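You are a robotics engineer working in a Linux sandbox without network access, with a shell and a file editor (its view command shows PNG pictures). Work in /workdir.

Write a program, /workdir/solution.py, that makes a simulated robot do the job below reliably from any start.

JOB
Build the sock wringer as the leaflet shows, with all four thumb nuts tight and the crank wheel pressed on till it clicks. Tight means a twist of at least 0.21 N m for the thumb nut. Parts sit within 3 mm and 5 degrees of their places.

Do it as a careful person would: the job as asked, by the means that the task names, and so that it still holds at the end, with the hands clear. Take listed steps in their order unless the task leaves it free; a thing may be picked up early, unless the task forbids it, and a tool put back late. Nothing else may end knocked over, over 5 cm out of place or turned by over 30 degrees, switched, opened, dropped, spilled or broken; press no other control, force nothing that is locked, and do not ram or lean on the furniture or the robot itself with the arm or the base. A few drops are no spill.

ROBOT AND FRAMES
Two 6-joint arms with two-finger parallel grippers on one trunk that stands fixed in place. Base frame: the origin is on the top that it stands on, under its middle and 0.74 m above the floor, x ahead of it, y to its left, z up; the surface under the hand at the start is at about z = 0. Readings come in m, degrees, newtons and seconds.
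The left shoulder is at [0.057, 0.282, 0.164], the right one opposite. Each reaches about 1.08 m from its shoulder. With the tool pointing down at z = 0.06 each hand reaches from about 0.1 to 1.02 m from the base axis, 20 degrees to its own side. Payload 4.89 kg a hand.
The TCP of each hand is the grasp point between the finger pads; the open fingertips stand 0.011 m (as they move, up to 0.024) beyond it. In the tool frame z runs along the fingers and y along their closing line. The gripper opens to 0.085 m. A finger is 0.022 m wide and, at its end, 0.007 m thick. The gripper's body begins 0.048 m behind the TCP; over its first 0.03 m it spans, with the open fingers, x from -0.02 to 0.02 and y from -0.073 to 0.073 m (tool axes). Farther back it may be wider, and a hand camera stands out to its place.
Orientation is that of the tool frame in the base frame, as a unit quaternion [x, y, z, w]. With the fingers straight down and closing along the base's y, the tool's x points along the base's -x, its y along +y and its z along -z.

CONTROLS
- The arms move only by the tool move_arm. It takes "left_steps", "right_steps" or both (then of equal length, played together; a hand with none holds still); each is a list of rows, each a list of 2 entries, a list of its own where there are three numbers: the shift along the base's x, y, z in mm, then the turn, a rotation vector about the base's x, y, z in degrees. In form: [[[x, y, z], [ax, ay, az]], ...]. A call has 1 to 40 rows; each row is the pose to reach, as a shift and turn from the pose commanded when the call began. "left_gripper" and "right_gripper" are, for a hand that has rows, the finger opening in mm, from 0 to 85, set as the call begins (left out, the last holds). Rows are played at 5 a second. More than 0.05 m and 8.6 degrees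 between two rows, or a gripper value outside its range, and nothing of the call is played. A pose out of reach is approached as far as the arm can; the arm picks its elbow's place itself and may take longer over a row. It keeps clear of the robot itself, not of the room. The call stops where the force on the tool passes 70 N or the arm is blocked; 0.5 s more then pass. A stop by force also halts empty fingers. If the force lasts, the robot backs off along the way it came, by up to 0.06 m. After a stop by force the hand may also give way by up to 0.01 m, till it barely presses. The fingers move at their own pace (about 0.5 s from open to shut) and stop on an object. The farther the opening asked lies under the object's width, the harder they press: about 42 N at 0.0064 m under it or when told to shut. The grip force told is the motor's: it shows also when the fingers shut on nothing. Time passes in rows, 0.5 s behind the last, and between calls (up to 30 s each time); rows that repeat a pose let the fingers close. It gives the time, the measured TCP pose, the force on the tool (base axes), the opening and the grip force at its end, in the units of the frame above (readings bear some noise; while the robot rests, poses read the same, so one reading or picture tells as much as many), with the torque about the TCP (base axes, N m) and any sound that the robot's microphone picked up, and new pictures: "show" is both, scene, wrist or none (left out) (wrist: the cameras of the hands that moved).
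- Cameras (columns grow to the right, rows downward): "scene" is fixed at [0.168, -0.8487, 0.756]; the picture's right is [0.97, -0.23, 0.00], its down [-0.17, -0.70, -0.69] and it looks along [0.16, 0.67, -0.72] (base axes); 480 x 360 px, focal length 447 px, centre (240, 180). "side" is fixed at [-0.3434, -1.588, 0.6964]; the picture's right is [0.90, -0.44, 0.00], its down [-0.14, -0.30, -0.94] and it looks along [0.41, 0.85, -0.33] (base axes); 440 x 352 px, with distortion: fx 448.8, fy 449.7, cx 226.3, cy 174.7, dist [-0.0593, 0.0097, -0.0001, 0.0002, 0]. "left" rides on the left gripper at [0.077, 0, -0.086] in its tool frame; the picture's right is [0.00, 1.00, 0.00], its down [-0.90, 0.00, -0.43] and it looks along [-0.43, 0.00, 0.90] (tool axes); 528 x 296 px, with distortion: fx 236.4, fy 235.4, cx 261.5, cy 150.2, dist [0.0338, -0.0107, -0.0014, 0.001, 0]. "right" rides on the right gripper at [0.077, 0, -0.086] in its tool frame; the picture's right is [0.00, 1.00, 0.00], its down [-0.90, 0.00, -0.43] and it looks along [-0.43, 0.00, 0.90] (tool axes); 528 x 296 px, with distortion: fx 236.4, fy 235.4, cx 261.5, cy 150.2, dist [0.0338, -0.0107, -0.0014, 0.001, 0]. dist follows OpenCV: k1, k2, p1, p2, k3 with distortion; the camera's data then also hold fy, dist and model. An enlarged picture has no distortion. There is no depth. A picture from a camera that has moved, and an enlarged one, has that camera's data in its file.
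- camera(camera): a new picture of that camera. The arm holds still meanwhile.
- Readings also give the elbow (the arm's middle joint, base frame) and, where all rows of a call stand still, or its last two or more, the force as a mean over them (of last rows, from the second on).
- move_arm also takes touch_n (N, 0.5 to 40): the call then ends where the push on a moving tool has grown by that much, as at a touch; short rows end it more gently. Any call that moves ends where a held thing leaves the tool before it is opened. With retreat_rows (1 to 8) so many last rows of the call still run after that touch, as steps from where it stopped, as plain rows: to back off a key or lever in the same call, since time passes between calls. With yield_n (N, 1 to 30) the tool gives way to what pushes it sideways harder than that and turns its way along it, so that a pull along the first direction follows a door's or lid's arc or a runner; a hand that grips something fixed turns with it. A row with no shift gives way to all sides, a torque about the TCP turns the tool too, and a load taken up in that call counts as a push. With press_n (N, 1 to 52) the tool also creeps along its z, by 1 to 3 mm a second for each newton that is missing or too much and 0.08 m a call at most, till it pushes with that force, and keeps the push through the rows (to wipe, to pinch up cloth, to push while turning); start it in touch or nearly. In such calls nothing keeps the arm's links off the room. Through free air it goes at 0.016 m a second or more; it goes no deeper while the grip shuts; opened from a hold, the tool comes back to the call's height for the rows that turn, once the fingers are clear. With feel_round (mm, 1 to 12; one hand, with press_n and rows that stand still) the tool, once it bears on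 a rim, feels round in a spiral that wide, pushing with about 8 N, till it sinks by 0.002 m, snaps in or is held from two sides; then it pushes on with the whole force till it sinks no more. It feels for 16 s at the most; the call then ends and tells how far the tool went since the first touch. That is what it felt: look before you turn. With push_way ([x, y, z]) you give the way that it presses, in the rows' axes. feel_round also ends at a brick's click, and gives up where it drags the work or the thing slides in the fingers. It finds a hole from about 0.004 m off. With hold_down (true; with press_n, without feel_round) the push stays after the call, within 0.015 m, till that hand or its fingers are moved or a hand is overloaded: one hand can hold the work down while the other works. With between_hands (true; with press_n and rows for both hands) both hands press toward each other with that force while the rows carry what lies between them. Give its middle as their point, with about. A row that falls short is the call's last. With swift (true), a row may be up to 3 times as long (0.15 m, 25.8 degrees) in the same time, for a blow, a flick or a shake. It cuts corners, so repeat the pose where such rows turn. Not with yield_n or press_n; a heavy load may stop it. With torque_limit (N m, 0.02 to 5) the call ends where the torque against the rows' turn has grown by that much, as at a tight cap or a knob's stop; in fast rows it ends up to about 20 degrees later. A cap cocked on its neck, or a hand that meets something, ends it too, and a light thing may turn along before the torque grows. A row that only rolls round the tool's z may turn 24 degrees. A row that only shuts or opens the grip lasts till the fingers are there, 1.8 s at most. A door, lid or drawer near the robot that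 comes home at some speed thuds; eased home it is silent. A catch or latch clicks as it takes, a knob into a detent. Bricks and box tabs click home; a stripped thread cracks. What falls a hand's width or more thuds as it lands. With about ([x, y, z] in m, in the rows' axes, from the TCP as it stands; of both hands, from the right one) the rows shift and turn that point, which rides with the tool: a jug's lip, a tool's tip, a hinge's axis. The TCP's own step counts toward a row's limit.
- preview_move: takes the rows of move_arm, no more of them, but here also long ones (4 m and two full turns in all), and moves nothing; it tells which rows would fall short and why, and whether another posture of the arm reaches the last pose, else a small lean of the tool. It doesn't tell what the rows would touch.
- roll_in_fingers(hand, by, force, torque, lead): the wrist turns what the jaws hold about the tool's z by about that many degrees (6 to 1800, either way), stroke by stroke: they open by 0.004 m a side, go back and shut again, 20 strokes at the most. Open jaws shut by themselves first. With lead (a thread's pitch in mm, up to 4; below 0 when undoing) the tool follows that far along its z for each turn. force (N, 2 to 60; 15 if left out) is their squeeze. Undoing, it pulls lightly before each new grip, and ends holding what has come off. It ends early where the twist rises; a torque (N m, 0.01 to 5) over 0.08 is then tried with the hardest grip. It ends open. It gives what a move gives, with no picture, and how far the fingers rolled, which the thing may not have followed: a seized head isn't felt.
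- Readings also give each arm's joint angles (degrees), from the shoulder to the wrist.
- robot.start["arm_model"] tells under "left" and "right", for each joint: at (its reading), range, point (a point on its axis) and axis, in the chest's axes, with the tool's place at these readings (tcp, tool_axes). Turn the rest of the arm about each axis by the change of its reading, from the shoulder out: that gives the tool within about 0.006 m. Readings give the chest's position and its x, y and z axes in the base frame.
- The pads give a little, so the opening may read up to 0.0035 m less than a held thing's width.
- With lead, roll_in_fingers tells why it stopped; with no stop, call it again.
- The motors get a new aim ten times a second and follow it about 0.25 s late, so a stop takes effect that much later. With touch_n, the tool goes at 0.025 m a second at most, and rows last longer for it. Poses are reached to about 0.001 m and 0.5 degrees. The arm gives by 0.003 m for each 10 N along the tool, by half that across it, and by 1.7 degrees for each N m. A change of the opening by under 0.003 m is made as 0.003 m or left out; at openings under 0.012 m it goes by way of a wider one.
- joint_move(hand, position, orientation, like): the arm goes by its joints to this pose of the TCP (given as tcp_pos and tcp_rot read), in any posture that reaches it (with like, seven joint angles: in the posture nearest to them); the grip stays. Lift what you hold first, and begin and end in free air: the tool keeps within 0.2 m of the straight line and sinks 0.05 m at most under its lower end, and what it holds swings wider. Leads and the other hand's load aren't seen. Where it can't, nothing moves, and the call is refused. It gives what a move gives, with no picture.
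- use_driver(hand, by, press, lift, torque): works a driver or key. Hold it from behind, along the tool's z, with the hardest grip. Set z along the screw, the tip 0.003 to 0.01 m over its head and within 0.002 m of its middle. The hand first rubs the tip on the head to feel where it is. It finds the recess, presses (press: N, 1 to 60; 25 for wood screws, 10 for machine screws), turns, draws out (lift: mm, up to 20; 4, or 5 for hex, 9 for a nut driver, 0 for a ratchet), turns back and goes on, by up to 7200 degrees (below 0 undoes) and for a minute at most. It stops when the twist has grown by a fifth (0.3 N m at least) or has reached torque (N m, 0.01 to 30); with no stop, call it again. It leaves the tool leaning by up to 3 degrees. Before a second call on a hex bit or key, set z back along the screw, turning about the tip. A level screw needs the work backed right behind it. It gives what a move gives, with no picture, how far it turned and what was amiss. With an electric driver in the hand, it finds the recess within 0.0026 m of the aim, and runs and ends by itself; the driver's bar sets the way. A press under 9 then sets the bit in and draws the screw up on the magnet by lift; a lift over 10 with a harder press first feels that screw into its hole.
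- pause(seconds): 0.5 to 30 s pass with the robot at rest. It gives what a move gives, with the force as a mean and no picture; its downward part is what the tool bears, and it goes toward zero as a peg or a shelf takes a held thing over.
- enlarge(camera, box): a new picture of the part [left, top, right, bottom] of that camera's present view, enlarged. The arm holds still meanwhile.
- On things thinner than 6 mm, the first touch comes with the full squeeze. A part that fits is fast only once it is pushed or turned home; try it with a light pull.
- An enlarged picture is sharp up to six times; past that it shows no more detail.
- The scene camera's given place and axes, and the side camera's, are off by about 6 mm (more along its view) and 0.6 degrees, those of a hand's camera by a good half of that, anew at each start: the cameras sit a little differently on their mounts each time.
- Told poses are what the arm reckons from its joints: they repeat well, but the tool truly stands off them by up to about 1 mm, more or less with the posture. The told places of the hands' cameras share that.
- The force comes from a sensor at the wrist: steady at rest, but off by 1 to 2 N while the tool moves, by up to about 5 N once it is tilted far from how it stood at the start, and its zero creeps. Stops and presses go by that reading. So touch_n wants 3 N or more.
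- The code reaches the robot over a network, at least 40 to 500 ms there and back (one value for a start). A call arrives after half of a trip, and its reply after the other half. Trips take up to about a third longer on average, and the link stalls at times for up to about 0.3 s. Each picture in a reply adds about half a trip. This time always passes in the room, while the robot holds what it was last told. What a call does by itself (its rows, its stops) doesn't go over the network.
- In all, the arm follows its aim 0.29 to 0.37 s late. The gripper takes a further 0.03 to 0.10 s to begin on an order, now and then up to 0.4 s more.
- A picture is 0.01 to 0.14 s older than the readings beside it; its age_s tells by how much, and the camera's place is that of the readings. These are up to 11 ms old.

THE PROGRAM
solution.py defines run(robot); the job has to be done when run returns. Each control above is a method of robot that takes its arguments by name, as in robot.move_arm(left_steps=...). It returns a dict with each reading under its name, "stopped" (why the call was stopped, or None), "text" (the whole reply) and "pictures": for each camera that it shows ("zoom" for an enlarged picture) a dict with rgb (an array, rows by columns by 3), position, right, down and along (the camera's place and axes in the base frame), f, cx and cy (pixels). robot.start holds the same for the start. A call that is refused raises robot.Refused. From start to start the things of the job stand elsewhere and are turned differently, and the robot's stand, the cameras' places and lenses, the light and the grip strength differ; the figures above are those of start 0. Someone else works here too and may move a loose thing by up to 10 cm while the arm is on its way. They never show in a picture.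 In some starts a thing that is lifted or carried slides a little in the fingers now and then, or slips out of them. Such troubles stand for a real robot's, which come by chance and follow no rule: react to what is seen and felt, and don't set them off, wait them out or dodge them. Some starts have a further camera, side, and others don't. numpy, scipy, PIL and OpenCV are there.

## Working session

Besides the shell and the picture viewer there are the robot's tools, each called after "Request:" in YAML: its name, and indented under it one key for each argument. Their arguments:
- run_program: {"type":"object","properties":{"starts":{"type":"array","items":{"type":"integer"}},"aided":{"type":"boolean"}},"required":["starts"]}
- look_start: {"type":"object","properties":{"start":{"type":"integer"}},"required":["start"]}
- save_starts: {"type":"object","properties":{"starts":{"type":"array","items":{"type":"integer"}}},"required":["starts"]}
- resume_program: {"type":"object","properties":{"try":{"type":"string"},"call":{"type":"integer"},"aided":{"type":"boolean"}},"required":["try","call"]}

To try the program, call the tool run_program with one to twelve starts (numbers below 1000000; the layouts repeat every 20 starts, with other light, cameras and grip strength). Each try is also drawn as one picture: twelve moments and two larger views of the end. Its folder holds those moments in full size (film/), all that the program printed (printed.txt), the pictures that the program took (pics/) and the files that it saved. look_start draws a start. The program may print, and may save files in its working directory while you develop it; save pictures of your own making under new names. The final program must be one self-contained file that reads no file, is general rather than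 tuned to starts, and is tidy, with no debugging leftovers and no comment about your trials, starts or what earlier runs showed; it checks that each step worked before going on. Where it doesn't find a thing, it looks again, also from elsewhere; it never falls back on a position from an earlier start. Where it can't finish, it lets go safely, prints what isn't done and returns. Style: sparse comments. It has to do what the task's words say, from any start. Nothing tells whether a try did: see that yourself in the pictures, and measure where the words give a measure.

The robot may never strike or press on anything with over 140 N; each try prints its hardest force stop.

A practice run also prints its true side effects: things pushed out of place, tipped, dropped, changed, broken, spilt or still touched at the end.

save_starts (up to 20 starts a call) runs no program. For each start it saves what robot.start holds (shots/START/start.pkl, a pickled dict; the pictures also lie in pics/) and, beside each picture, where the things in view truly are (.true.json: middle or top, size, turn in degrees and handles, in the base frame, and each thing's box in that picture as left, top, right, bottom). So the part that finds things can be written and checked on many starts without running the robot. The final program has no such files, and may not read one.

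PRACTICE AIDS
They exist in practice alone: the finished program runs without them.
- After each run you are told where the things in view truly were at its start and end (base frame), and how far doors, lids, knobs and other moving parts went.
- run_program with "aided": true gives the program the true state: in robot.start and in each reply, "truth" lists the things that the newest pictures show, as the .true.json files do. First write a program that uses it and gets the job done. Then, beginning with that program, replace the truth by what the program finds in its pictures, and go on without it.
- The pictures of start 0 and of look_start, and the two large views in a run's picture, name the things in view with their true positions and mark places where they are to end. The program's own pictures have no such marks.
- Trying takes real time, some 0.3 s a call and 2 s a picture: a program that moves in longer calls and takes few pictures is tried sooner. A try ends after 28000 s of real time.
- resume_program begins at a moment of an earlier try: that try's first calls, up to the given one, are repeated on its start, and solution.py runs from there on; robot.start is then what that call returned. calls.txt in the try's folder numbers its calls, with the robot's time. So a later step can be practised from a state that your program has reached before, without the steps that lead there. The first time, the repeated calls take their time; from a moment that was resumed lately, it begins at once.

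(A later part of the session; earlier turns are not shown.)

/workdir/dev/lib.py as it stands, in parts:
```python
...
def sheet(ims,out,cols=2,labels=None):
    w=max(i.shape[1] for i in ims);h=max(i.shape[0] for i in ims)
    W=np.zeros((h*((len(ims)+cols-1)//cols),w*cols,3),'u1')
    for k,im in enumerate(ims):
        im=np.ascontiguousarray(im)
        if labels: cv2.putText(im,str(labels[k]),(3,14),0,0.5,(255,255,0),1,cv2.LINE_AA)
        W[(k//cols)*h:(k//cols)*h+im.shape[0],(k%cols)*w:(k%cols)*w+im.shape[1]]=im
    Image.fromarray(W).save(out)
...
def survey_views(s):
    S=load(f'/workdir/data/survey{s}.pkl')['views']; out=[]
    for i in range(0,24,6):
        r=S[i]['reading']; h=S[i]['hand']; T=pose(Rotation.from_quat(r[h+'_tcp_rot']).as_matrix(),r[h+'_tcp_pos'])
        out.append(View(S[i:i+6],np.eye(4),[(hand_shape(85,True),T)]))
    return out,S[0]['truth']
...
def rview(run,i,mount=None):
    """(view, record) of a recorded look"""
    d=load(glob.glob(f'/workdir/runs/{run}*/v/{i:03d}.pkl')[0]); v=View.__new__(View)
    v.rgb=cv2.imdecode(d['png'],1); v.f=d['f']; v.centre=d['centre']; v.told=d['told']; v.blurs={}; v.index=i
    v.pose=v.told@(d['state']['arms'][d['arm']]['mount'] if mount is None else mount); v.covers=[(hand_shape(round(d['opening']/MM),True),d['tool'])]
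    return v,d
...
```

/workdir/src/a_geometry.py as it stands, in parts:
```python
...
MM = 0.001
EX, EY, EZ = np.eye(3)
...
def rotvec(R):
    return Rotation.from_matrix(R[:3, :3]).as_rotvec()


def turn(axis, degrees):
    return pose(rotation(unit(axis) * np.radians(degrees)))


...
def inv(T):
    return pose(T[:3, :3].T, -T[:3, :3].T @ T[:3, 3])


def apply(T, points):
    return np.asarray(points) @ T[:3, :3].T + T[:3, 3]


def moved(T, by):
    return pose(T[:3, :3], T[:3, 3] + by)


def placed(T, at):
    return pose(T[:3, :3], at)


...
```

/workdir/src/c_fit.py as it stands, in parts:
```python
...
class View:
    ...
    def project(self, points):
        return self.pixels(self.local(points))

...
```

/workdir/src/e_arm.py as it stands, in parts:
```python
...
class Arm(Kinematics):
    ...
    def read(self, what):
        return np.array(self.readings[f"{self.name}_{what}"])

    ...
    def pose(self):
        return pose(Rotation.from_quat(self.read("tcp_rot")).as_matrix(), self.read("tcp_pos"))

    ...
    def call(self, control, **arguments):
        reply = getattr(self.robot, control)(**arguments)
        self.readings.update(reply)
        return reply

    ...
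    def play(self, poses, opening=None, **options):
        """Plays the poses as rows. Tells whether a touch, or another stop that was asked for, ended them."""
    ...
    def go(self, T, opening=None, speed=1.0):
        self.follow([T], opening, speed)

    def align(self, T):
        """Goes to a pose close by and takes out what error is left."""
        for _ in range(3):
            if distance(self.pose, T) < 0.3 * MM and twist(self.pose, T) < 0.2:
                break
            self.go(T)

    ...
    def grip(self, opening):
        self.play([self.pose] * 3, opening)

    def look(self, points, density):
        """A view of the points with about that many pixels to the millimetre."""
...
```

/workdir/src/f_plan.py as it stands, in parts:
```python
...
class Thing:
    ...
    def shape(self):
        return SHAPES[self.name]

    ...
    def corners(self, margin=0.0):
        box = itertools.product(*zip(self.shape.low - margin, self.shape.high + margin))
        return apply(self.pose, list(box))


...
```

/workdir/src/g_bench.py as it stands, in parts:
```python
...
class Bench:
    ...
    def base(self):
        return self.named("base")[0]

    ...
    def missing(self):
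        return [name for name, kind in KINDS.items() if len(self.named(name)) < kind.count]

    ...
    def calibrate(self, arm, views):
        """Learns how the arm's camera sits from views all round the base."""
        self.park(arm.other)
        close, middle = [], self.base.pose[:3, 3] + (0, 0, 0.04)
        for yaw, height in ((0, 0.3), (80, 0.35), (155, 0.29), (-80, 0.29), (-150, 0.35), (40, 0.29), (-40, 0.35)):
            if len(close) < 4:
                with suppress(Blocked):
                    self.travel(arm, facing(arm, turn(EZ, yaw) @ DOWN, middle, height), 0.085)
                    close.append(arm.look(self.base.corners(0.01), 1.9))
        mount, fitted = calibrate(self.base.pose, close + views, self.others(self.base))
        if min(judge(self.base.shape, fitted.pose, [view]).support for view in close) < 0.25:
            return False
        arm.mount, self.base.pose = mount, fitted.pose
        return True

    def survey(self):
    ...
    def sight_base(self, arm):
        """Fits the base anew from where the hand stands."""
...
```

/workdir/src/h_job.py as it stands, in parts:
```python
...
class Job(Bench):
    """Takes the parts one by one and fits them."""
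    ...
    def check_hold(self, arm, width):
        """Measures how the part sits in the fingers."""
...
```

```bash
cd /workdir; cat dev/hooks.py dev/build.py dev/config.py dev/lib.py dev/ov.py dev/lg.sh dev/x1.py dev/t15.py dev/t21.py
```

```text
# ---- development hooks (not part of the final program)
import pickle, time, sys, os, traceback
np.set_printoptions(precision=4,suppress=True,linewidth=200)
_LOG=open('log.txt','a'); _S=dict(calls=0,t=0.0,views=0,job=None,depth=0)
def log(*a):
    _LOG.write('%4d %6.1f '%(_S['calls'],_S['t'])+'  '*_S['depth']+' '.join(str(x) for x in a)+'\n'); _LOG.flush()
def show(T): return '%s ypr%s'%(np.round(T[:3,3]*1000,1),np.round(Rotation.from_matrix(T[:3,:3]).as_euler('ZYX',degrees=True),1))
def diff(A,B,axes=None):
    R=np.eye(3) if axes is None else axes[:3,:3]
    return 'd%s r%s'%(np.round((A[:3,3]-B[:3,3])@R*1000,2),np.round(np.degrees(rotvec(A@inv(B)))@R,2))
_SN={id(s):n for n,s in SHAPES.items()}
class _Robot:
    def __init__(s,r): s.r=r; s.start=r.start; s.Refused=r.Refused
    def __getattr__(s,n):
        f=getattr(s.r,n)
        def g(**k):
            try: r=f(**k)
            except s.r.Refused as e: log('REFUSED',n,e); raise
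            _S['calls']+=1; _S['t']=r.get('time_s',_S['t'])
            if n=='preview_move':
                if 'short' in r['text']: log('preview',r['text'][:300])
            elif n!='enlarge':
                h=k.get('hand') or ('left' if 'left_steps' in k else 'right')
                opts={a:(b if not isinstance(b,float) else round(b,2)) for a,b in k.items() if 'steps' not in a}
                if n!='move_arm' or r['stopped'] or 'out of reach' in r['text'] or set(opts)-{h+'_gripper'} or opts and opts[h+'_gripper']<r[h+'_opening']*1000-1:
                    log('>',n,h,len(k.get(h+'_steps',[])),opts,'p',np.round(np.array(r[h+'_tcp_pos'])*1000,1),'F',r[h+'_wrist_force'],'M',r[h+'_wrist_torque'],'o',r[h+'_opening'],r[h+'_grasp_force'],'|',r['stopped'] or '')
                extra=[l for l in r['text'].split('\n') if not any(l.startswith(p) for p in ('time_s','left_','right_','chest'))]
                if extra and (n!='move_arm' or len(extra)>1 or 'reach' in extra[0] or r['stopped']): log('  text:',' / '.join(extra)[:500])
            return r
        return g
def _brief(x):
    if isinstance(x,Thing): return x.name+show(x.pose)
    if isinstance(x,Arm): return x.name
    if isinstance(x,Move): return 'Move(%s w%.0f o%.0f rel%.0f drop%.0f cost%.2f %s lean%.0f at %s)'%(x.arm.name,x.grasp.width*1000,x.opening*1000,x.release*1000,x.drop*1000,x.cost,'final' if x.target.final else 'stage',tilt(x.target.pose@x.grasp.pose),show(x.target.pose))
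    if isinstance(x,Fit): return 'Fit(%.2f/%.2f n%d %s)'%(x.support,x.colour,x.count,show(x.pose))
    if isinstance(x,np.ndarray) and x.shape==(4,4): return show(x)
    if isinstance(x,(tuple,list)): return '['+', '.join(_brief(y) for y in x)+']' if x and isinstance(x[0],(Thing,Fit,str)) else '..'
    if isinstance(x,(str,float,int,bool,np.bool_)) or x is None: return str(x)
    return '.'
def _trace(cls,name,enter=True):
    f=getattr(cls,name)
    def g(self,*a,**k):
        if enter: log(name,*map(_brief,a)); _S['depth']+=1
        t=time.process_time()
        try: r=f(self,*a,**k)
        except Failure as e: log('!!',name,type(e).__name__,e); raise
        finally:
            if enter: _S['depth']-=1
        if not enter or r is not None: log(name,'->',_brief(r),'%.1fs'%(time.process_time()-t))
        return r
    setattr(cls,name,g)
for _n in TRACE_IN:
    if hasattr(Job,_n): _trace(Job,_n)
for _n in TRACE_OUT:
    if hasattr(Job,_n): _trace(Job,_n,False)
_travel=Bench.travel
def _t(self,arm,T,*a,**k):
    try: return _travel(self,arm,T,*a,**k)
    except Failure as e: log('!! travel',arm.name,show(T),e); raise
Bench.travel=_t
def _state(job):
    return dict(things=[(t.name,t.pose,t.seat) for t in job.things],arms={n:dict(mount=a.mount,hold=a.hold,held=job.things.index(a.held) if a.held in job.things else None) for n,a in job.arms.items()},
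                readings={k:v for k,v in job.arms['left'].readings.items() if k not in('pictures','truth')},calls=_S['calls'])
_look=Arm.look
def _l(self,points,density):
    v=_look(self,points,density); _S['views']+=1; v.index=_S['views']; os.makedirs('v',exist_ok=True)
    pickle.dump(dict(png=cv2.imencode('.png',v.rgb)[1],f=v.f,centre=v.centre,told=v.told,arm=self.name,tool=self.pose,opening=self.opening,state=_state(_S['job']),why=sys._getframe(1).f_code.co_name),open('v/%03d.pkl'%v.index,'wb'))
    return v
Arm.look=_l
_fit=fit
def fit(shape,start,views,*a,**k):
    r=_fit(shape,start,views,*a,**k); who=sys._getframe(1).f_code.co_name
    if who not in ('refine',):
        tool=inv(inv(views[-1].covers[0][1])) if 'hold' in who else None
        log('fit',who,_SN[id(shape)],[v.index for v in views],'sup %.2f n%d'%(r.support,r.count),diff(r.pose,start,tool))
    return r
_refine=refine
def refine(kind,T,views,others,*a,**k):
    r=_refine(kind,T,views,others,*a,**k); who=sys._getframe(1).f_code.co_name
    if who!='detect': log('refine',who,_SN[id(kind.shape)],[v.index for v in views],_brief(r),diff(r.pose,T))
    return r
_detect=detect
def detect(name,views,*a,**k):
    t=time.process_time(); r=_detect(name,views,*a,**k); log('detect',name,[v.index for v in views],'%.1fs'%(time.process_time()-t),_brief(r)); return r
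_calibrate=calibrate
def calibrate(base,views,others):
    m,f=_calibrate(base,views,others); log('calibrate',[v.index for v in views],diff(m,np.eye(4)),_brief(f),[round(judge(SHAPES['base'],f.pose,[v]).support,2) for v in views]); return m,f
_init=Job.__init__
def _i(self,robot):
    if RESUME:
        st=pickle.load(open(RESUME,'rb')); first=pickle.load(open(os.path.dirname(RESUME)+'/start.pkl','rb')); now=robot.start
        robot.start=first; _init(self,robot); rd=self.arms['left'].readings; rd.update(st['readings']); rd.update({k:v for k,v in now.items() if k in st['readings']})
        self.things=[Thing(*t) for t in st['things']]; _S['calls']=st['calls']
        for n,a in st['arms'].items():
            A=self.arms[n]; A.mount=a['mount']; A.hold=a['hold']; A.held=None if a['held'] is None else self.things[a['held']]
        self.survey=lambda:None; pickle.dump(first,open('start.pkl','wb'))
    else:
        _init(self,robot); pickle.dump(robot.start,open('start.pkl','wb'))
    _S['job']=self
Job.__init__=_i
def checkpoint():
    if _S.get('saved')!=_S['calls']:
        _S['saved']=_S['calls']; pickle.dump(_state(_S['job']),open('cp%04d.pkl'%_S['calls'],'wb')); log('== checkpoint',_S['calls'])
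def _cp(name):
    f=getattr(Job,name)
    def g(self,*a,**k):
        if not any(x.held for x in self.arms.values()): checkpoint()
        return f(self,*a,**k)
    setattr(Job,name,g)
for _n in CHECKPOINTS:
    if hasattr(Job,_n): _cp(_n)
_run=run
def run(robot):
    t=time.time()
    try: _run(_Robot(robot))
    except SystemExit: log('exit')
    except Exception as e:
        log(traceback.format_exc()); print('CRASH',repr(e),traceback.format_exc().split('\n')[-4].strip())
    if _S['job']: checkpoint()
    print('calls',_S['calls'],'sim %.0f real %.0f cpu %.0f'%(_S['t'],time.time()-t,time.process_time()))
"""build.py [final] | [resume=path] [extra=file]"""
import glob,sys
args=dict((a.split('=')+[1])[:2] for a in sys.argv[1:])
text='\n'.join(open(f).read() for f in sorted(glob.glob('/workdir/src/*.py')))
if 'final' not in args:
    if 'extra' in args: text+='\n'+open(args['extra']).read()
    text+='\nRESUME=%r\n'%args.get('resume')+open('/workdir/dev/config.py').read()+open('/workdir/dev/hooks.py').read()
compile(text,'solution.py','exec')
open('/workdir/solution.py','w').write(text)
print(len(text.split('\n')),'lines')
TRACE_IN=['fit_parts','approach','take','put','screw','search','press_crank','recover']
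TRACE_OUT=['choose','inspect']
CHECKPOINTS=['approach','fit_parts','fit_crank']
import glob,pickle,os,sys,time
os.environ.setdefault('OMP_NUM_THREADS','1');os.environ.setdefault('OPENBLAS_NUM_THREADS','1')
for _f in sorted(glob.glob('/workdir/src/*.py')): exec(compile(open(_f).read(),_f,'exec'))
from PIL import Image
np.set_printoptions(precision=4,suppress=True,linewidth=160)
def load(f): return pickle.load(open(f,'rb'))
def draw(view,items,scale=2,others=(),crop=None,gamma=0.8):
    im=cv2.resize(view.rgb,None,fx=scale,fy=scale,interpolation=cv2.INTER_CUBIC)
    im=(255*(im/255.)**gamma).astype('u1')
    for it in items:
        shape,T=it[:2]; col=it[2] if len(it)>2 else (0,255,255)
        _,px,n,w=view.outline(shape,T,[o for o in others if o[1] is not T])
        for p,nn in zip(px,n):
            q=(p+0.5)*scale-0.5; t=np.array([nn[1],-nn[0]])*1.5
            cv2.line(im,tuple(((q-t)*16).astype(int)),tuple(((q+t)*16).astype(int)),col,1,cv2.LINE_AA,4)
    return im
def sheet(ims,out,cols=2,labels=None):
    w=max(i.shape[1] for i in ims);h=max(i.shape[0] for i in ims)
    W=np.zeros((h*((len(ims)+cols-1)//cols),w*cols,3),'u1')
    for k,im in enumerate(ims):
        im=np.ascontiguousarray(im)
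        if labels: cv2.putText(im,str(labels[k]),(3,14),0,0.5,(255,255,0),1,cv2.LINE_AA)
        W[(k//cols)*h:(k//cols)*h+im.shape[0],(k%cols)*w:(k%cols)*w+im.shape[1]]=im
    Image.fromarray(W).save(out)
def show(T): return '%s ypr%s'%(np.round(T[:3,3]*1000,2),np.round(Rotation.from_matrix(T[:3,:3]).as_euler('ZYX',degrees=True),2))

def survey_views(s):
    S=load(f'/workdir/data/survey{s}.pkl')['views']; out=[]
    for i in range(0,24,6):
        r=S[i]['reading']; h=S[i]['hand']; T=pose(Rotation.from_quat(r[h+'_tcp_rot']).as_matrix(),r[h+'_tcp_pos'])
        out.append(View(S[i:i+6],np.eye(4),[(hand_shape(85,True),T)]))
    return out,S[0]['truth']
NAMES={'wringer base':'base','bearing block':'block','rubber spring':'spring','keeper plate':'plate','lower roller':'lower roller','drive roller':'drive roller','top bridge':'bridge','drip tray':'tray','thumb nut':'nut','crank wheel':'crank','roller board':'roller board'}
def rview(run,i,mount=None):
    """(view, record) of a recorded look"""
    d=load(glob.glob(f'/workdir/runs/{run}*/v/{i:03d}.pkl')[0]); v=View.__new__(View)
    v.rgb=cv2.imdecode(d['png'],1); v.f=d['f']; v.centre=d['centre']; v.told=d['told']; v.blurs={}; v.index=i
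    v.pose=v.told@(d['state']['arms'][d['arm']]['mount'] if mount is None else mount); v.covers=[(hand_shape(round(d['opening']/MM),True),d['tool'])]
    return v,d
def rothers(d): return [(SHAPES[n],T) for n,T,_ in d['state']['things']]
"""ov.py RUN scale ids... : overlay of the believed scene after each look (state taken from the next look if there is one)"""
exec(open('/workdir/dev/lib.py').read())
run=sys.argv[1]; sc=float(sys.argv[2]); ims=[]
for a in sys.argv[3:]:
    v,d=rview(run,int(a.rstrip('+-')))
    if a.endswith('+'): d=rview(run,int(a[:-1])+1)[1]
    O=rothers(d)
    im=draw(v,[] if a.endswith('-') else O,max(1,round(sc)),O)
    ims.append(im if sc>=1 else cv2.resize(im,None,fx=sc,fy=sc,interpolation=cv2.INTER_AREA))
sheet(ims,'/workdir/pics/a.png',max(1,1500//max(i.shape[1] for i in ims)),sys.argv[3:])
#!/bin/bash
# lg.sh RUN [pattern] : the log without tracebacks
grep -v '^ *File\|^    [a-z~^ ]*[~^]\|^    [a-z]\|^$' /workdir/runs/$1*/log.txt | sed 's/ypr//g; s/  */ /g; s/\[ /[/g; s/ \]/]/g' | cut -c1-${W:-220}
def run(robot):
    job=Job(robot); arm=job.arms['left']; H=arm.pose
    bottom=lambda: apply(arm.pose@arm.hold,(0,0,-.0185))[2]*1000
    for dx,dy in [(0,0),(-.5,0),(-1,0),(-1.5,0),(-2,0),(.5,0),(1,0),(-1,.7),(-1,-.7),(0,.7),(0,-.7)]:
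        T=moved(H,(dx*MM,dy*MM,-.016)); arm.go(T); arm.align(T); p=arm.pose[:3,3]*1000
        s=arm.probe(moved(T,(0,0,-.022)),5,1.5*MM)
        print(dx,dy,np.round(p-H[:3,3]*1000,2),'stop',s,'bottom %.1f'%bottom(),np.round(arm.pose[:2,3]*1000-H[:2,3]*1000,2),arm.read('wrist_force'),arm.read('wrist_torque'))
        arm.go(moved(arm.pose,(0,0,T[2,3]-arm.pose[2,3])),speed=.3)
    arm.go(H); job.sight_base(arm)
exec(open('/workdir/dev/lib.py').read())
V={i:rview('013',i,np.eye(4))[0] for i in range(1,14)}
_a=adjust
def adjust(*a):
    m,f=_a(*a); print('   ',np.round(m[:3,3]*1000,2),np.round(np.degrees(rotvec(m)),2),show(f.pose),round(f.support,3)); return m,f
base=shift(.33577,-.14074,0)@turn(EZ,-82.9)
for ids in ([6,7,8,9,4,5],[10,11,12,13,2,3]):
    t=time.time();m,f=calibrate(base,[V[i] for i in ids],[]); print(time.time()-t,[round(float(judge(SHAPES['base'],f.pose,[V[i]]).support),2) for i in ids])
exec(open('/workdir/dev/lib.py').read())
M=load('data/mount0b.pkl')[0]
v,d=rview('013',1,M); print(d['opening'],fingertip(d['opening']))
s=Shape(2); h=d['opening']*500; tip=fingertip(d['opening'])*1000
for k in (-1,1): s.box((0,k*(h+3.5),tip-19),(22,7,38))
s.done(); v.covers=[]
im=draw(v,[(s,d['tool'])],4,gamma=.6)
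sheet([im[1330:2000,850:1400],im[1330:2000,2580:3130]],'pics/a.png',2)
```

```bash
cd /workdir; cat > dev/x2.py <<'EOF'
def run(robot):
    job=Job(robot); arm=job.arms['left']; H=arm.pose
    bottom=lambda: apply(arm.pose@arm.hold,(0,0,-.0185))[2]*1000
    for dx,dy,yaw,press in [(0,0,0,8),(1,0,0,8),(-1.5,2,0,8),(-1.5,0,2,8),(0,0,0,5)]:
        T=moved(turn(EZ,yaw)@placed(H,(0,0,0)),H[:3,3]+(dx*MM,dy*MM,-.010)); arm.go(T); arm.align(T); t0=arm.readings['time_s']
        r=arm.call('move_arm',left_steps=[[[0,0,0],[0,0,0]]]*5,press_n=press,feel_round=4)
        print(dx,dy,yaw,'t %.1f'%(r['time_s']-t0),'bottom %.1f'%bottom(),np.round(arm.pose[:2,3]*1000-H[:2,3]*1000,2),np.round(np.degrees(rotvec(arm.pose@inv(H))),2),arm.read('wrist_force'),arm.read('wrist_torque'),r['stopped'],[l for l in r['text'].split('\n') if not l.startswith(('time_s','left_','right_','chest'))])
        arm.play([moved(arm.pose,(0,0,(T[2,3]-arm.pose[2,3])*(i+1)/20)) for i in range(20)],yield_n=2)
        print('   back',np.round(arm.pose[:3,3]*1000-H[:3,3]*1000,2))
    arm.go(H); job.check_hold(arm,0.018); job.sight_base(arm)
EOF
python3 dev/build.py resume=/workdir/runs/015_start0/cp0172.pkl extra=dev/x2.py; ls runs/015_start0/*.pkl
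```

```text
1892 lines
runs/015_start0/cp0074.pkl
runs/015_start0/cp0108.pkl
runs/015_start0/cp0172.pkl
runs/015_start0/start.pkl
```

Request:
resume_program:
  try: "015_start0"
  call: 172

```text
start 0: the program ran to its end; ended at 354 s after 37 calls; force stops 0; side effects: wr block3 is still touched; picture: runs/017_start0/film.png
truly, at the start (base frame, m): wringer base middle [0.34, -0.141, 0.069], turned -83.0 degrees; bearing block middle [0.411, 0.268, 0.027], turned 64.0 degrees; rubber spring middle [0.31, 0.208, 0.016], turned 0.0 degrees; bearing block middle [0.445, 0.182, 0.027], turned -90.0 degrees; rubber spring middle [0.305, 0.116, 0.016], turned 79.0 degrees; bearing block middle [0.425, 0.131, 0.027], turned 120.0 degrees; rubber spring middle [0.382, 0.192, 0.016], turned 9.0 degrees; bearing block middle [0.445, 0.074, 0.027], turned -90.0 degrees; rubber spring middle [0.48, 0.279, 0.016], turned -107.0 degrees; keeper plate middle [0.332, 0.282, 0.013], turned -2.0 degrees; keeper plate middle [0.345, 0.095, 0.013], turned 0.0 degrees; lower roller middle [0.222, -0.425, 0.026], turned 180.0 degrees; drive roller middle [0.29, -0.433, 0.026], turned 180.0 degrees; top bridge middle [0.378, -0.425, 0.019], turned -90.0 degrees; drip tray middle [0.477, -0.385, 0.013], turned -90.0 degrees; thumb nut middle [0.223, 0.245, 0.016], turned -90.0 degrees
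truly, at the end (base frame, m): wringer base middle [0.34, -0.141, 0.069], turned -83.0 degrees; bearing block middle [0.411, 0.268, 0.027], turned 64.0 degrees; rubber spring middle [0.31, 0.208, 0.016], turned 0.0 degrees; bearing block middle [0.445, 0.182, 0.027], turned -90.0 degrees; rubber spring middle [0.305, 0.116, 0.016], turned 79.0 degrees; bearing block middle [0.425, 0.131, 0.027], turned 120.0 degrees; rubber spring middle [0.382, 0.192, 0.016], turned 9.0 degrees; bearing block middle [0.332, -0.062, 0.17], turned -83.0 degrees; rubber spring middle [0.48, 0.279, 0.016], turned -107.0 degrees; keeper plate middle [0.332, 0.282, 0.013], turned -2.0 degrees; keeper plate middle [0.345, 0.095, 0.013], turned 0.0 degrees; lower roller middle [0.222, -0.425, 0.026], turned 180.0 degrees; drive roller middle [0.29, -0.433, 0.026], turned 180.0 degrees; top bridge middle [0.378, -0.425, 0.019], turned -90.0 degrees; drip tray middle [0.34, -0.142, 0.021], turned -82.0 degrees; thumb nut middle [0.223, 0.245, 0.016], turned -90.0 degrees
0 0 0 t 11.2 bottom 61.9 [-1.5 -0.4] [0.46 0.03 0.57] [-0.5  0.4 -0.6] [-0.05 -0.08  0.  ] None ["left joints allow a turn about the tool's z of: [230.0, -120.0]", 'the left tool went since the first touch: [-0.0011, 0.0004, -0.0731]']
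   back [ -2.    0.1 -10.2]
1 0 0 t 5.0 bottom 124.1 [-1.2 -0.3] [0.22 0.13 0.34] [-0.5  1.2  1.1] [-0.1  -0.06  0.02] stopped in row 5 (left hand): it sank and bears again, or is held from two sides; the commanded pose is now the measured one ["left joints allow a turn about the tool's z of: [230.0, -120.0]", 'the left tool went since the first touch: [-0.0023, 0.0003, -0.0141]', 'stopped in row 5 (left hand): it sank and bears again, or is held from two sides; the commanded pose is now the measured one']
   back [ -1.4  -0.6 -10.3]
-1.5 2 0 t 12.9 bottom 61.2 [-1.7 -0.7] [-0.35 -0.02  0.69] [-0.3  1.1 -0.7] [-0.15 -0.03  0.01] None ["left joints allow a turn about the tool's z of: [230.0, -120.0]", 'the left tool went since the first touch: [-0.0003, -0.0015, -0.0626]']
   back [ -1.6  -0.3 -10.4]
-1.5 0 2 t 7.8 bottom 124.0 [-3.6  0.2] [-0.19 -0.7   1.84] [ 2.2  0.5 -0.5] [-0.18 -0.13 -0.03] stopped in row 5 (left hand): it sank and bears again, or is held from two sides; the commanded pose is now the measured one ["left joints allow a turn about the tool's z of: [230.0, -120.0]", 'the left tool went since the first touch: [-0.0024, 0.0002, 0.0002]', 'stopped in row 5 (left hand): it sank and bears again, or is held from two sides; the commanded pose is now the measured one']
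   back [-5.7 -0.2 -9.9]
0 0 0 t 5.4 bottom 123.6 [-1.2  0.8] [-0.01  0.11  0.23] [0.2 1.1 0.6] [-0.13  0.01  0.  ] stopped in row 5 (left hand): it sank and bears again, or is held from two sides; the commanded pose is now the measured one ["left joints allow a turn about the tool's z of: [220.0, -120.0]", 'the left tool went since the first touch: [-0.0024, 0.0001, -0.0141]', 'stopped in row 5 (left hand): it sank and bears again, or is held from two sides; the commanded pose is now the measured one']
   back [-1.5  0.8 -9.7]
calls 209 sim 351 real 224 cpu 1
```

```bash
cd /workdir; cat > dev/t22.py <<'EOF'
exec(open('/workdir/dev/lib.py').read())
ims=[]
for s in (0,3,7,12):
    V,_=survey_views(s); v=V[0]; T=v.covers[0][1]
    for k in (-1,1):
        p=v.project(apply(T,np.array([(11,k*46,-8)])*MM))[0]
        x,y=int(p[0]),int(p[1]); im=v.rgb[max(0,y-130):y+110,x-80:x+80]
        ims.append((255*(cv2.resize(im,None,fx=2.2,fy=2.2,interpolation=cv2.INTER_CUBIC)/255.)**.6).astype('u1'))
    print(v.rgb.shape,v.f)
sheet(ims,'pics/a.png',4)
EOF
python3 dev/t22.py
```

```text
(585, 1555, 3) 705.5
(585, 1555, 3) 705.5
(585, 1555, 3) 705.5
(585, 1555, 3) 705.5
```

View /workdir/pics/a.png

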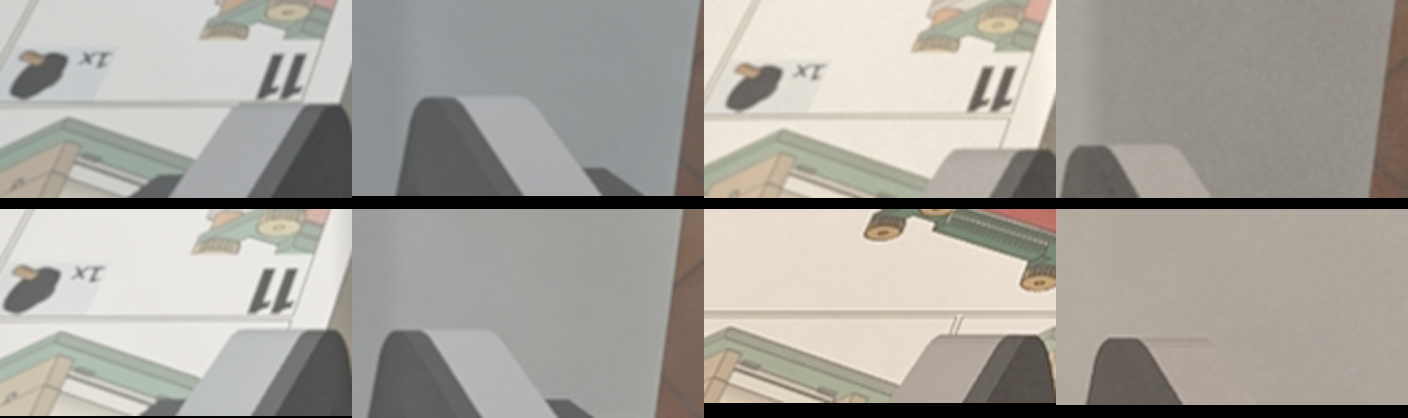

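```bash
cd /workdir; python3 - <<'EOF'
import re
p='src/g_bench.py'; s=open(p).read()
s=s.replace("""                    close.append(arm.look(self.base.corners(0.01), 1.9))
""","""                    close.append(arm.look(self.base.corners(0.01), 1.9))
                    arm.look(apply(arm.pose, [(x, y, z) for x in (-0.016, 0.016) for y in (-0.055, 0.055) for z in (-0.031, 0.016)]), 4)
""")
open(p,'w').write(s)
EOF
cat > dev/x3.py <<'EOF'
def run(robot):
    job=Job(robot); job.survey(); print(job.missing())
    for arm in job.arms.values():
        arm.grip(0.02); arm.look(apply(arm.pose, [(x, y, z) for x in (-0.016, 0.016) for y in (-0.025, 0.025) for z in (-0.02, 0.028)]), 6)
EOF
python3 dev/build.py extra=dev/x3.py
```

```text
1887 lines
```

Request:
run_program:
  starts: [5,12,18,15]

```text
start 5: the program ran to its end; ended at 131 s after 94 calls; force stops 0; side effects: none; picture: runs/018_start5/film.png
truly, at the start (base frame, m): wringer base middle [0.345, -0.13, 0.069], turned -90.0 degrees; bearing block middle [0.445, 0.236, 0.027], turned -90.0 degrees; rubber spring middle [0.325, 0.161, 0.016], turned -154.0 degrees; bearing block middle [0.396, 0.18, 0.027], turned -96.0 degrees; rubber spring middle [0.362, 0.221, 0.016], turned -149.0 degrees; bearing block middle [0.443, 0.117, 0.027], turned 77.0 degrees; rubber spring middle [0.325, 0.213, 0.016], turned -85.0 degrees; bearing block middle [0.469, 0.031, 0.027], turned -132.0 degrees; rubber spring middle [0.273, 0.236, 0.016], turned -104.0 degrees; keeper plate middle [0.395, 0.286, 0.012], turned 115.0 degrees; keeper plate middle [0.345, 0.095, 0.013], turned 0.0 degrees; lower roller middle [0.222, -0.425, 0.026], turned 180.0 degrees; drive roller middle [0.29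, -0.433, 0.026], turned 180.0 degrees; top bridge middle [0.378, -0.425, 0.019], turned -90.0 degrees; drip tray middle [0.477, -0.385, 0.013], turned -90.0 degrees; thumb nut middle [0.049, 0.215, 0.008], turned 7.0 degrees
truly, at the end (base frame, m): wringer base middle [0.345, -0.13, 0.069], turned -90.0 degrees; bearing block middle [0.445, 0.236, 0.027], turned -90.0 degrees; rubber spring middle [0.325, 0.161, 0.016], turned -154.0 degrees; bearing block middle [0.396, 0.18, 0.027], turned -96.0 degrees; rubber spring middle [0.362, 0.221, 0.016], turned -149.0 degrees; bearing block middle [0.443, 0.117, 0.027], turned 77.0 degrees; rubber spring middle [0.325, 0.213, 0.016], turned -85.0 degrees; bearing block middle [0.469, 0.031, 0.027], turned -132.0 degrees; rubber spring middle [0.273, 0.236, 0.016], turned -104.0 degrees; keeper plate middle [0.395, 0.286, 0.012], turned 115.0 degrees; keeper plate middle [0.345, 0.095, 0.013], turned 0.0 degrees; lower roller middle [0.222, -0.425, 0.026], turned 180.0 degrees; drive roller middle [0.29, -0.433, 0.026], turned 180.0 degrees; top bridge middle [0.378, -0.425, 0.019], turned -90.0 degrees; drip tray middle [0.477, -0.385, 0.013], turned -90.0 degrees; thumb nut middle [0.049, 0.215, 0.008], turned 7.0 degrees
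[]
calls 94 sim 131 real 354 cpu 109

start 12: the program ran to its end; ended at 141 s after 94 calls; force stops 0; side effects: none; picture: runs/018_start12/film.png
truly, at the start (base frame, m): wringer base middle [0.342, 0.017, 0.069], turned -92.0 degrees; bearing block middle [0.485, 0.437, 0.026], turned 160.0 degrees; rubber spring middle [0.366, 0.169, 0.011], turned -173.0 degrees; bearing block middle [0.471, 0.338, 0.027], turned 95.0 degrees; rubber spring middle [0.236, 0.439, 0.008], turned 80.0 degrees; bearing block middle [0.445, 0.278, 0.027], turned -90.0 degrees; rubber spring middle [0.344, 0.372, 0.016], turned 151.0 degrees; bearing block middle [0.444, 0.175, 0.026], turned 149.0 degrees; rubber spring middle [0.406, 0.247, 0.016], turned 174.0 degrees; keeper plate middle [0.31, 0.315, 0.013], turned -180.0 degrees; keeper plate middle [0.345, 0.245, 0.013], turned 0.0 degrees; lower roller middle [0.222, -0.275, 0.026], turned 180.0 degrees; drive roller middle [0.29, -0.283, 0.026], turned 180.0 degrees; top bridge middle [0.378, -0.275, 0.019], turned -90.0 degrees; drip tray middle [0.477, -0.235, 0.013], turned -90.0 degrees; thumb nut middle [0.223, 0.395, 0.016], turned -90.0 degrees
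truly, at the end (base frame, m): wringer base middle [0.342, 0.017, 0.069], turned -92.0 degrees; bearing block middle [0.485, 0.437, 0.026], turned 160.0 degrees; rubber spring middle [0.366, 0.169, 0.011], turned -173.0 degrees; bearing block middle [0.471, 0.338, 0.027], turned 95.0 degrees; rubber spring middle [0.236, 0.439, 0.008], turned 80.0 degrees; bearing block middle [0.445, 0.278, 0.027], turned -90.0 degrees; rubber spring middle [0.344, 0.372, 0.016], turned 151.0 degrees; bearing block middle [0.444, 0.175, 0.026], turned 149.0 degrees; rubber spring middle [0.406, 0.247, 0.016], turned 174.0 degrees; keeper plate middle [0.31, 0.315, 0.013], turned -180.0 degrees; keeper plate middle [0.345, 0.245, 0.013], turned 0.0 degrees; lower roller middle [0.222, -0.275, 0.026], turned 180.0 degrees; drive roller middle [0.29, -0.283, 0.026], turned 180.0 degrees; top bridge middle [0.378, -0.275, 0.019], turned -90.0 degrees; drip tray middle [0.477, -0.235, 0.013], turned -90.0 degrees; thumb nut middle [0.223, 0.395, 0.016], turned -90.0 degrees
[]
calls 94 sim 140 real 360 cpu 107

start 18: the program ran to its end; ended at 192 s after 134 calls; force stops 0; side effects: none; picture: runs/018_start18/film.png
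truly, at the start (base frame, m): wringer base middle [0.344, -0.135, 0.069], turned -86.0 degrees; bearing block middle [0.445, 0.236, 0.027], turned -90.0 degrees; rubber spring middle [0.291, 0.291, 0.011], turned 101.0 degrees; bearing block middle [0.462, 0.182, 0.027], turned -107.0 degrees; rubber spring middle [0.369, 0.294, 0.008], turned -178.0 degrees; bearing block middle [0.445, 0.128, 0.027], turned -90.0 degrees; rubber spring middle [0.31, 0.213, 0.016], turned -151.0 degrees; bearing block middle [0.429, 0.054, 0.027], turned -55.0 degrees; rubber spring middle [0.304, 0.175, 0.016], turned 131.0 degrees; keeper plate middle [0.345, 0.215, 0.013], turned 0.0 degrees; keeper plate middle [0.345, 0.095, 0.013], turned 0.0 degrees; lower roller middle [0.222, -0.425, 0.026], turned 180.0 degrees; drive roller middle [0.29, -0.433, 0.026], turned 180.0 degrees; top bridge middle [0.378, -0.425, 0.019], turned -90.0 degrees; drip tray middle [0.477, -0.385, 0.013], turned -90.0 degrees; thumb nut middle [0.223, 0.245, 0.016], turned -90.0 degrees
truly, at the end (base frame, m): wringer base middle [0.344, -0.135, 0.069], turned -86.0 degrees; bearing block middle [0.445, 0.236, 0.027], turned -90.0 degrees; rubber spring middle [0.291, 0.291, 0.011], turned 101.0 degrees; bearing block middle [0.462, 0.182, 0.027], turned -107.0 degrees; rubber spring middle [0.369, 0.294, 0.008], turned -178.0 degrees; bearing block middle [0.445, 0.128, 0.027], turned -90.0 degrees; rubber spring middle [0.31, 0.213, 0.016], turned -151.0 degrees; bearing block middle [0.429, 0.054, 0.027], turned -55.0 degrees; rubber spring middle [0.304, 0.175, 0.016], turned 131.0 degrees; keeper plate middle [0.345, 0.215, 0.013], turned 0.0 degrees; keeper plate middle [0.345, 0.095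, 0.013], turned 0.0 degrees; lower roller middle [0.222, -0.425, 0.026], turned 180.0 degrees; drive roller middle [0.29, -0.433, 0.026], turned 180.0 degrees; top bridge middle [0.378, -0.425, 0.019], turned -90.0 degrees; drip tray middle [0.477, -0.385, 0.013], turned -90.0 degrees; thumb nut middle [0.223, 0.245, 0.016], turned -90.0 degrees
['crank']
calls 134 sim 192 real 448 cpu 152

start 15: the program ran to its end; ended at 123 s after 94 calls; force stops 0; side effects: none; picture: runs/018_start15/film.png
truly, at the start (base frame, m): wringer base middle [0.365, -0.114, 0.069], turned -4.0 degrees; bearing block middle [0.45, 0.268, 0.027], turned -178.0 degrees; rubber spring middle [0.388, 0.296, 0.008], turned 175.0 degrees; bearing block middle [0.268, 0.291, 0.025], turned -177.0 degrees; rubber spring middle [0.202, 0.289, 0.008], turned -76.0 degrees; bearing block middle [0.49, 0.164, 0.027], turned 135.0 degrees; rubber spring middle [0.306, 0.126, 0.016], turned -61.0 degrees; bearing block middle [0.474, 0.042, 0.027], turned 150.0 degrees; rubber spring middle [0.313, 0.229, 0.016], turned 96.0 degrees; keeper plate middle [0.405, 0.135, 0.013], turned -156.0 degrees; keeper plate middle [0.345, 0.095, 0.013], turned 0.0 degrees; lower roller middle [0.222, -0.425, 0.026], turned 180.0 degrees; drive roller middle [0.29, -0.433, 0.026], turned 180.0 degrees; top bridge middle [0.378, -0.425, 0.019], turned -90.0 degrees; drip tray middle [0.477, -0.385, 0.013], turned -90.0 degrees; thumb nut middle [0.064, 0.25, 0.008], turned 124.0 degrees
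truly, at the end (base frame, m): wringer base middle [0.365, -0.114, 0.069], turned -4.0 degrees; bearing block middle [0.45, 0.268, 0.027], turned -178.0 degrees; rubber spring middle [0.388, 0.296, 0.008], turned 175.0 degrees; bearing block middle [0.268, 0.291, 0.025], turned -177.0 degrees; rubber spring middle [0.202, 0.289, 0.008], turned -76.0 degrees; bearing block middle [0.49, 0.164, 0.027], turned 135.0 degrees; rubber spring middle [0.306, 0.126, 0.016], turned -61.0 degrees; bearing block middle [0.474, 0.042, 0.027], turned 150.0 degrees; rubber spring middle [0.313, 0.229, 0.016], turned 96.0 degrees; keeper plate middle [0.405, 0.135, 0.013], turned -156.0 degrees; keeper plate middle [0.345, 0.095, 0.013], turned 0.0 degrees; lower roller middle [0.222, -0.425, 0.026], turned 180.0 degrees; drive roller middle [0.29, -0.433, 0.026], turned 180.0 degrees; top bridge middle [0.378, -0.425, 0.019], turned -90.0 degrees; drip tray middle [0.477, -0.385, 0.013], turned -90.0 degrees; thumb nut middle [0.064, 0.25, 0.008], turned 124.0 degrees
[]
calls 94 sim 123 real 350 cpu 109
```

```bash
cd /workdir; grep -h 'calibrate' runs/018_start*/log.txt | cut -c1-250; cat > dev/t23.py <<'EOF'
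exec(open('/workdir/dev/lib.py').read())
ims=[]
for run,i in (('018_start5',7),('018_start12',7),('018_start15',22),('018_start12',23)):
    v,d=rview(run,i); print(v.rgb.shape,v.f,d['opening'],d['why'])
    ims.append((255*(cv2.resize(v.rgb,None,fx=740/v.rgb.shape[1],fy=740/v.rgb.shape[1],interpolation=cv2.INTER_CUBIC)/255.)**.6).astype('u1'))
sheet(ims,'pics/a.png',2)
EOF
python3 dev/t23.py
```

```text
  62   68.4 calibrate [6, 8, 10, 12, 4, 5] d[-1.61  0.25  1.37] r[-0.08  0.28 -0.21] Fit(0.75/0.00 n2232 [342.3  16.6   0. ] ypr[88.5  0.   0. ]) [np.float64(0.72), np.float64(0.71), np.float64(0.87), np.float64(0.69), np.float64(0.85), np.float64(0.
  88  103.8 calibrate [14, 16, 18, 20, 2, 3] d[ 0.82 -1.02 -3.88] r[ 0.06 -0.18  0.02] Fit(0.75/0.00 n2006 [341.9  16.2   0. ] ypr[88.4  0.   0. ]) [np.float64(0.66), np.float64(0.68), np.float64(0.84), np.float64(0.72), np.float64(0.83), np.float64(
  62   57.3 calibrate [6, 8, 10, 12, 4, 5] d[-2.41  0.7  -3.76] r[ 0.2  -0.12 -0.21] Fit(0.70/0.00 n2079 [ 365.  -114.3    0. ] ypr[-3.4  0.   0. ]) [np.float64(0.62), np.float64(0.7), np.float64(0.88), np.float64(0.74), np.float64(0.61), np.float64(
  88   87.2 calibrate [14, 16, 18, 20, 2, 3] d[0.69 1.26 1.53] r[ 0.23 -0.17  0.32] Fit(0.71/0.00 n2065 [ 364.2 -112.3    0. ] ypr[-3.6  0.   0. ]) [np.float64(0.65), np.float64(0.69), np.float64(0.87), np.float64(0.77), np.float64(0.73), np.float64(
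  63   53.4 calibrate [6, 8, 10, 12, 4, 5] d[-1.24 -0.61  3.72] r[-0.16 -0.12 -0.37] Fit(0.66/0.00 n2142 [ 344.6 -134.     0. ] ypr[-86.1   0.   -0. ]) [np.float64(0.66), np.float64(0.66), np.float64(0.68), np.float64(0.57), np.float64(0.77), np.floa
  90   81.3 calibrate [14, 16, 18, 20, 2, 3] d[-1.23  1.74  0.12] r[-0.01  0.08 -0.03] Fit(0.68/0.00 n2194 [ 343.6 -134.3    0. ] ypr[-86.4   0.   -0. ]) [np.float64(0.66), np.float64(0.73), np.float64(0.8), np.float64(0.58), np.float64(0.69), np.flo
  62   62.9 calibrate [6, 8, 10, 12, 4, 5] d[ 1.02 -2.92 -1.11] r[ 0.02 -0.24  0.1 ] Fit(0.68/0.00 n2124 [ 345.7 -130.2   -0. ] ypr[-89.9   0.    0. ]) [np.float64(0.65), np.float64(0.68), np.float64(0.79), np.float64(0.58), np.float64(0.71), np.floa
  88   95.1 calibrate [14, 16, 18, 20, 2, 3] d[-1.07  2.36 -3.17] r[-0.03 -0.08  0.12] Fit(0.71/0.00 n2132 [ 344.9 -130.6    0. ] ypr[-90.   0.  -0.]) [np.float64(0.67), np.float64(0.68), np.float64(0.85), np.float64(0.62), np.float64(0.82), np.float
(295, 994, 3) 537.0 0.085 calibrate
(295, 993, 3) 545.1 0.085 calibrate
(537, 528, 3) 821.5 0.02 run
(540, 527, 3) 831.8 0.0205 run
```

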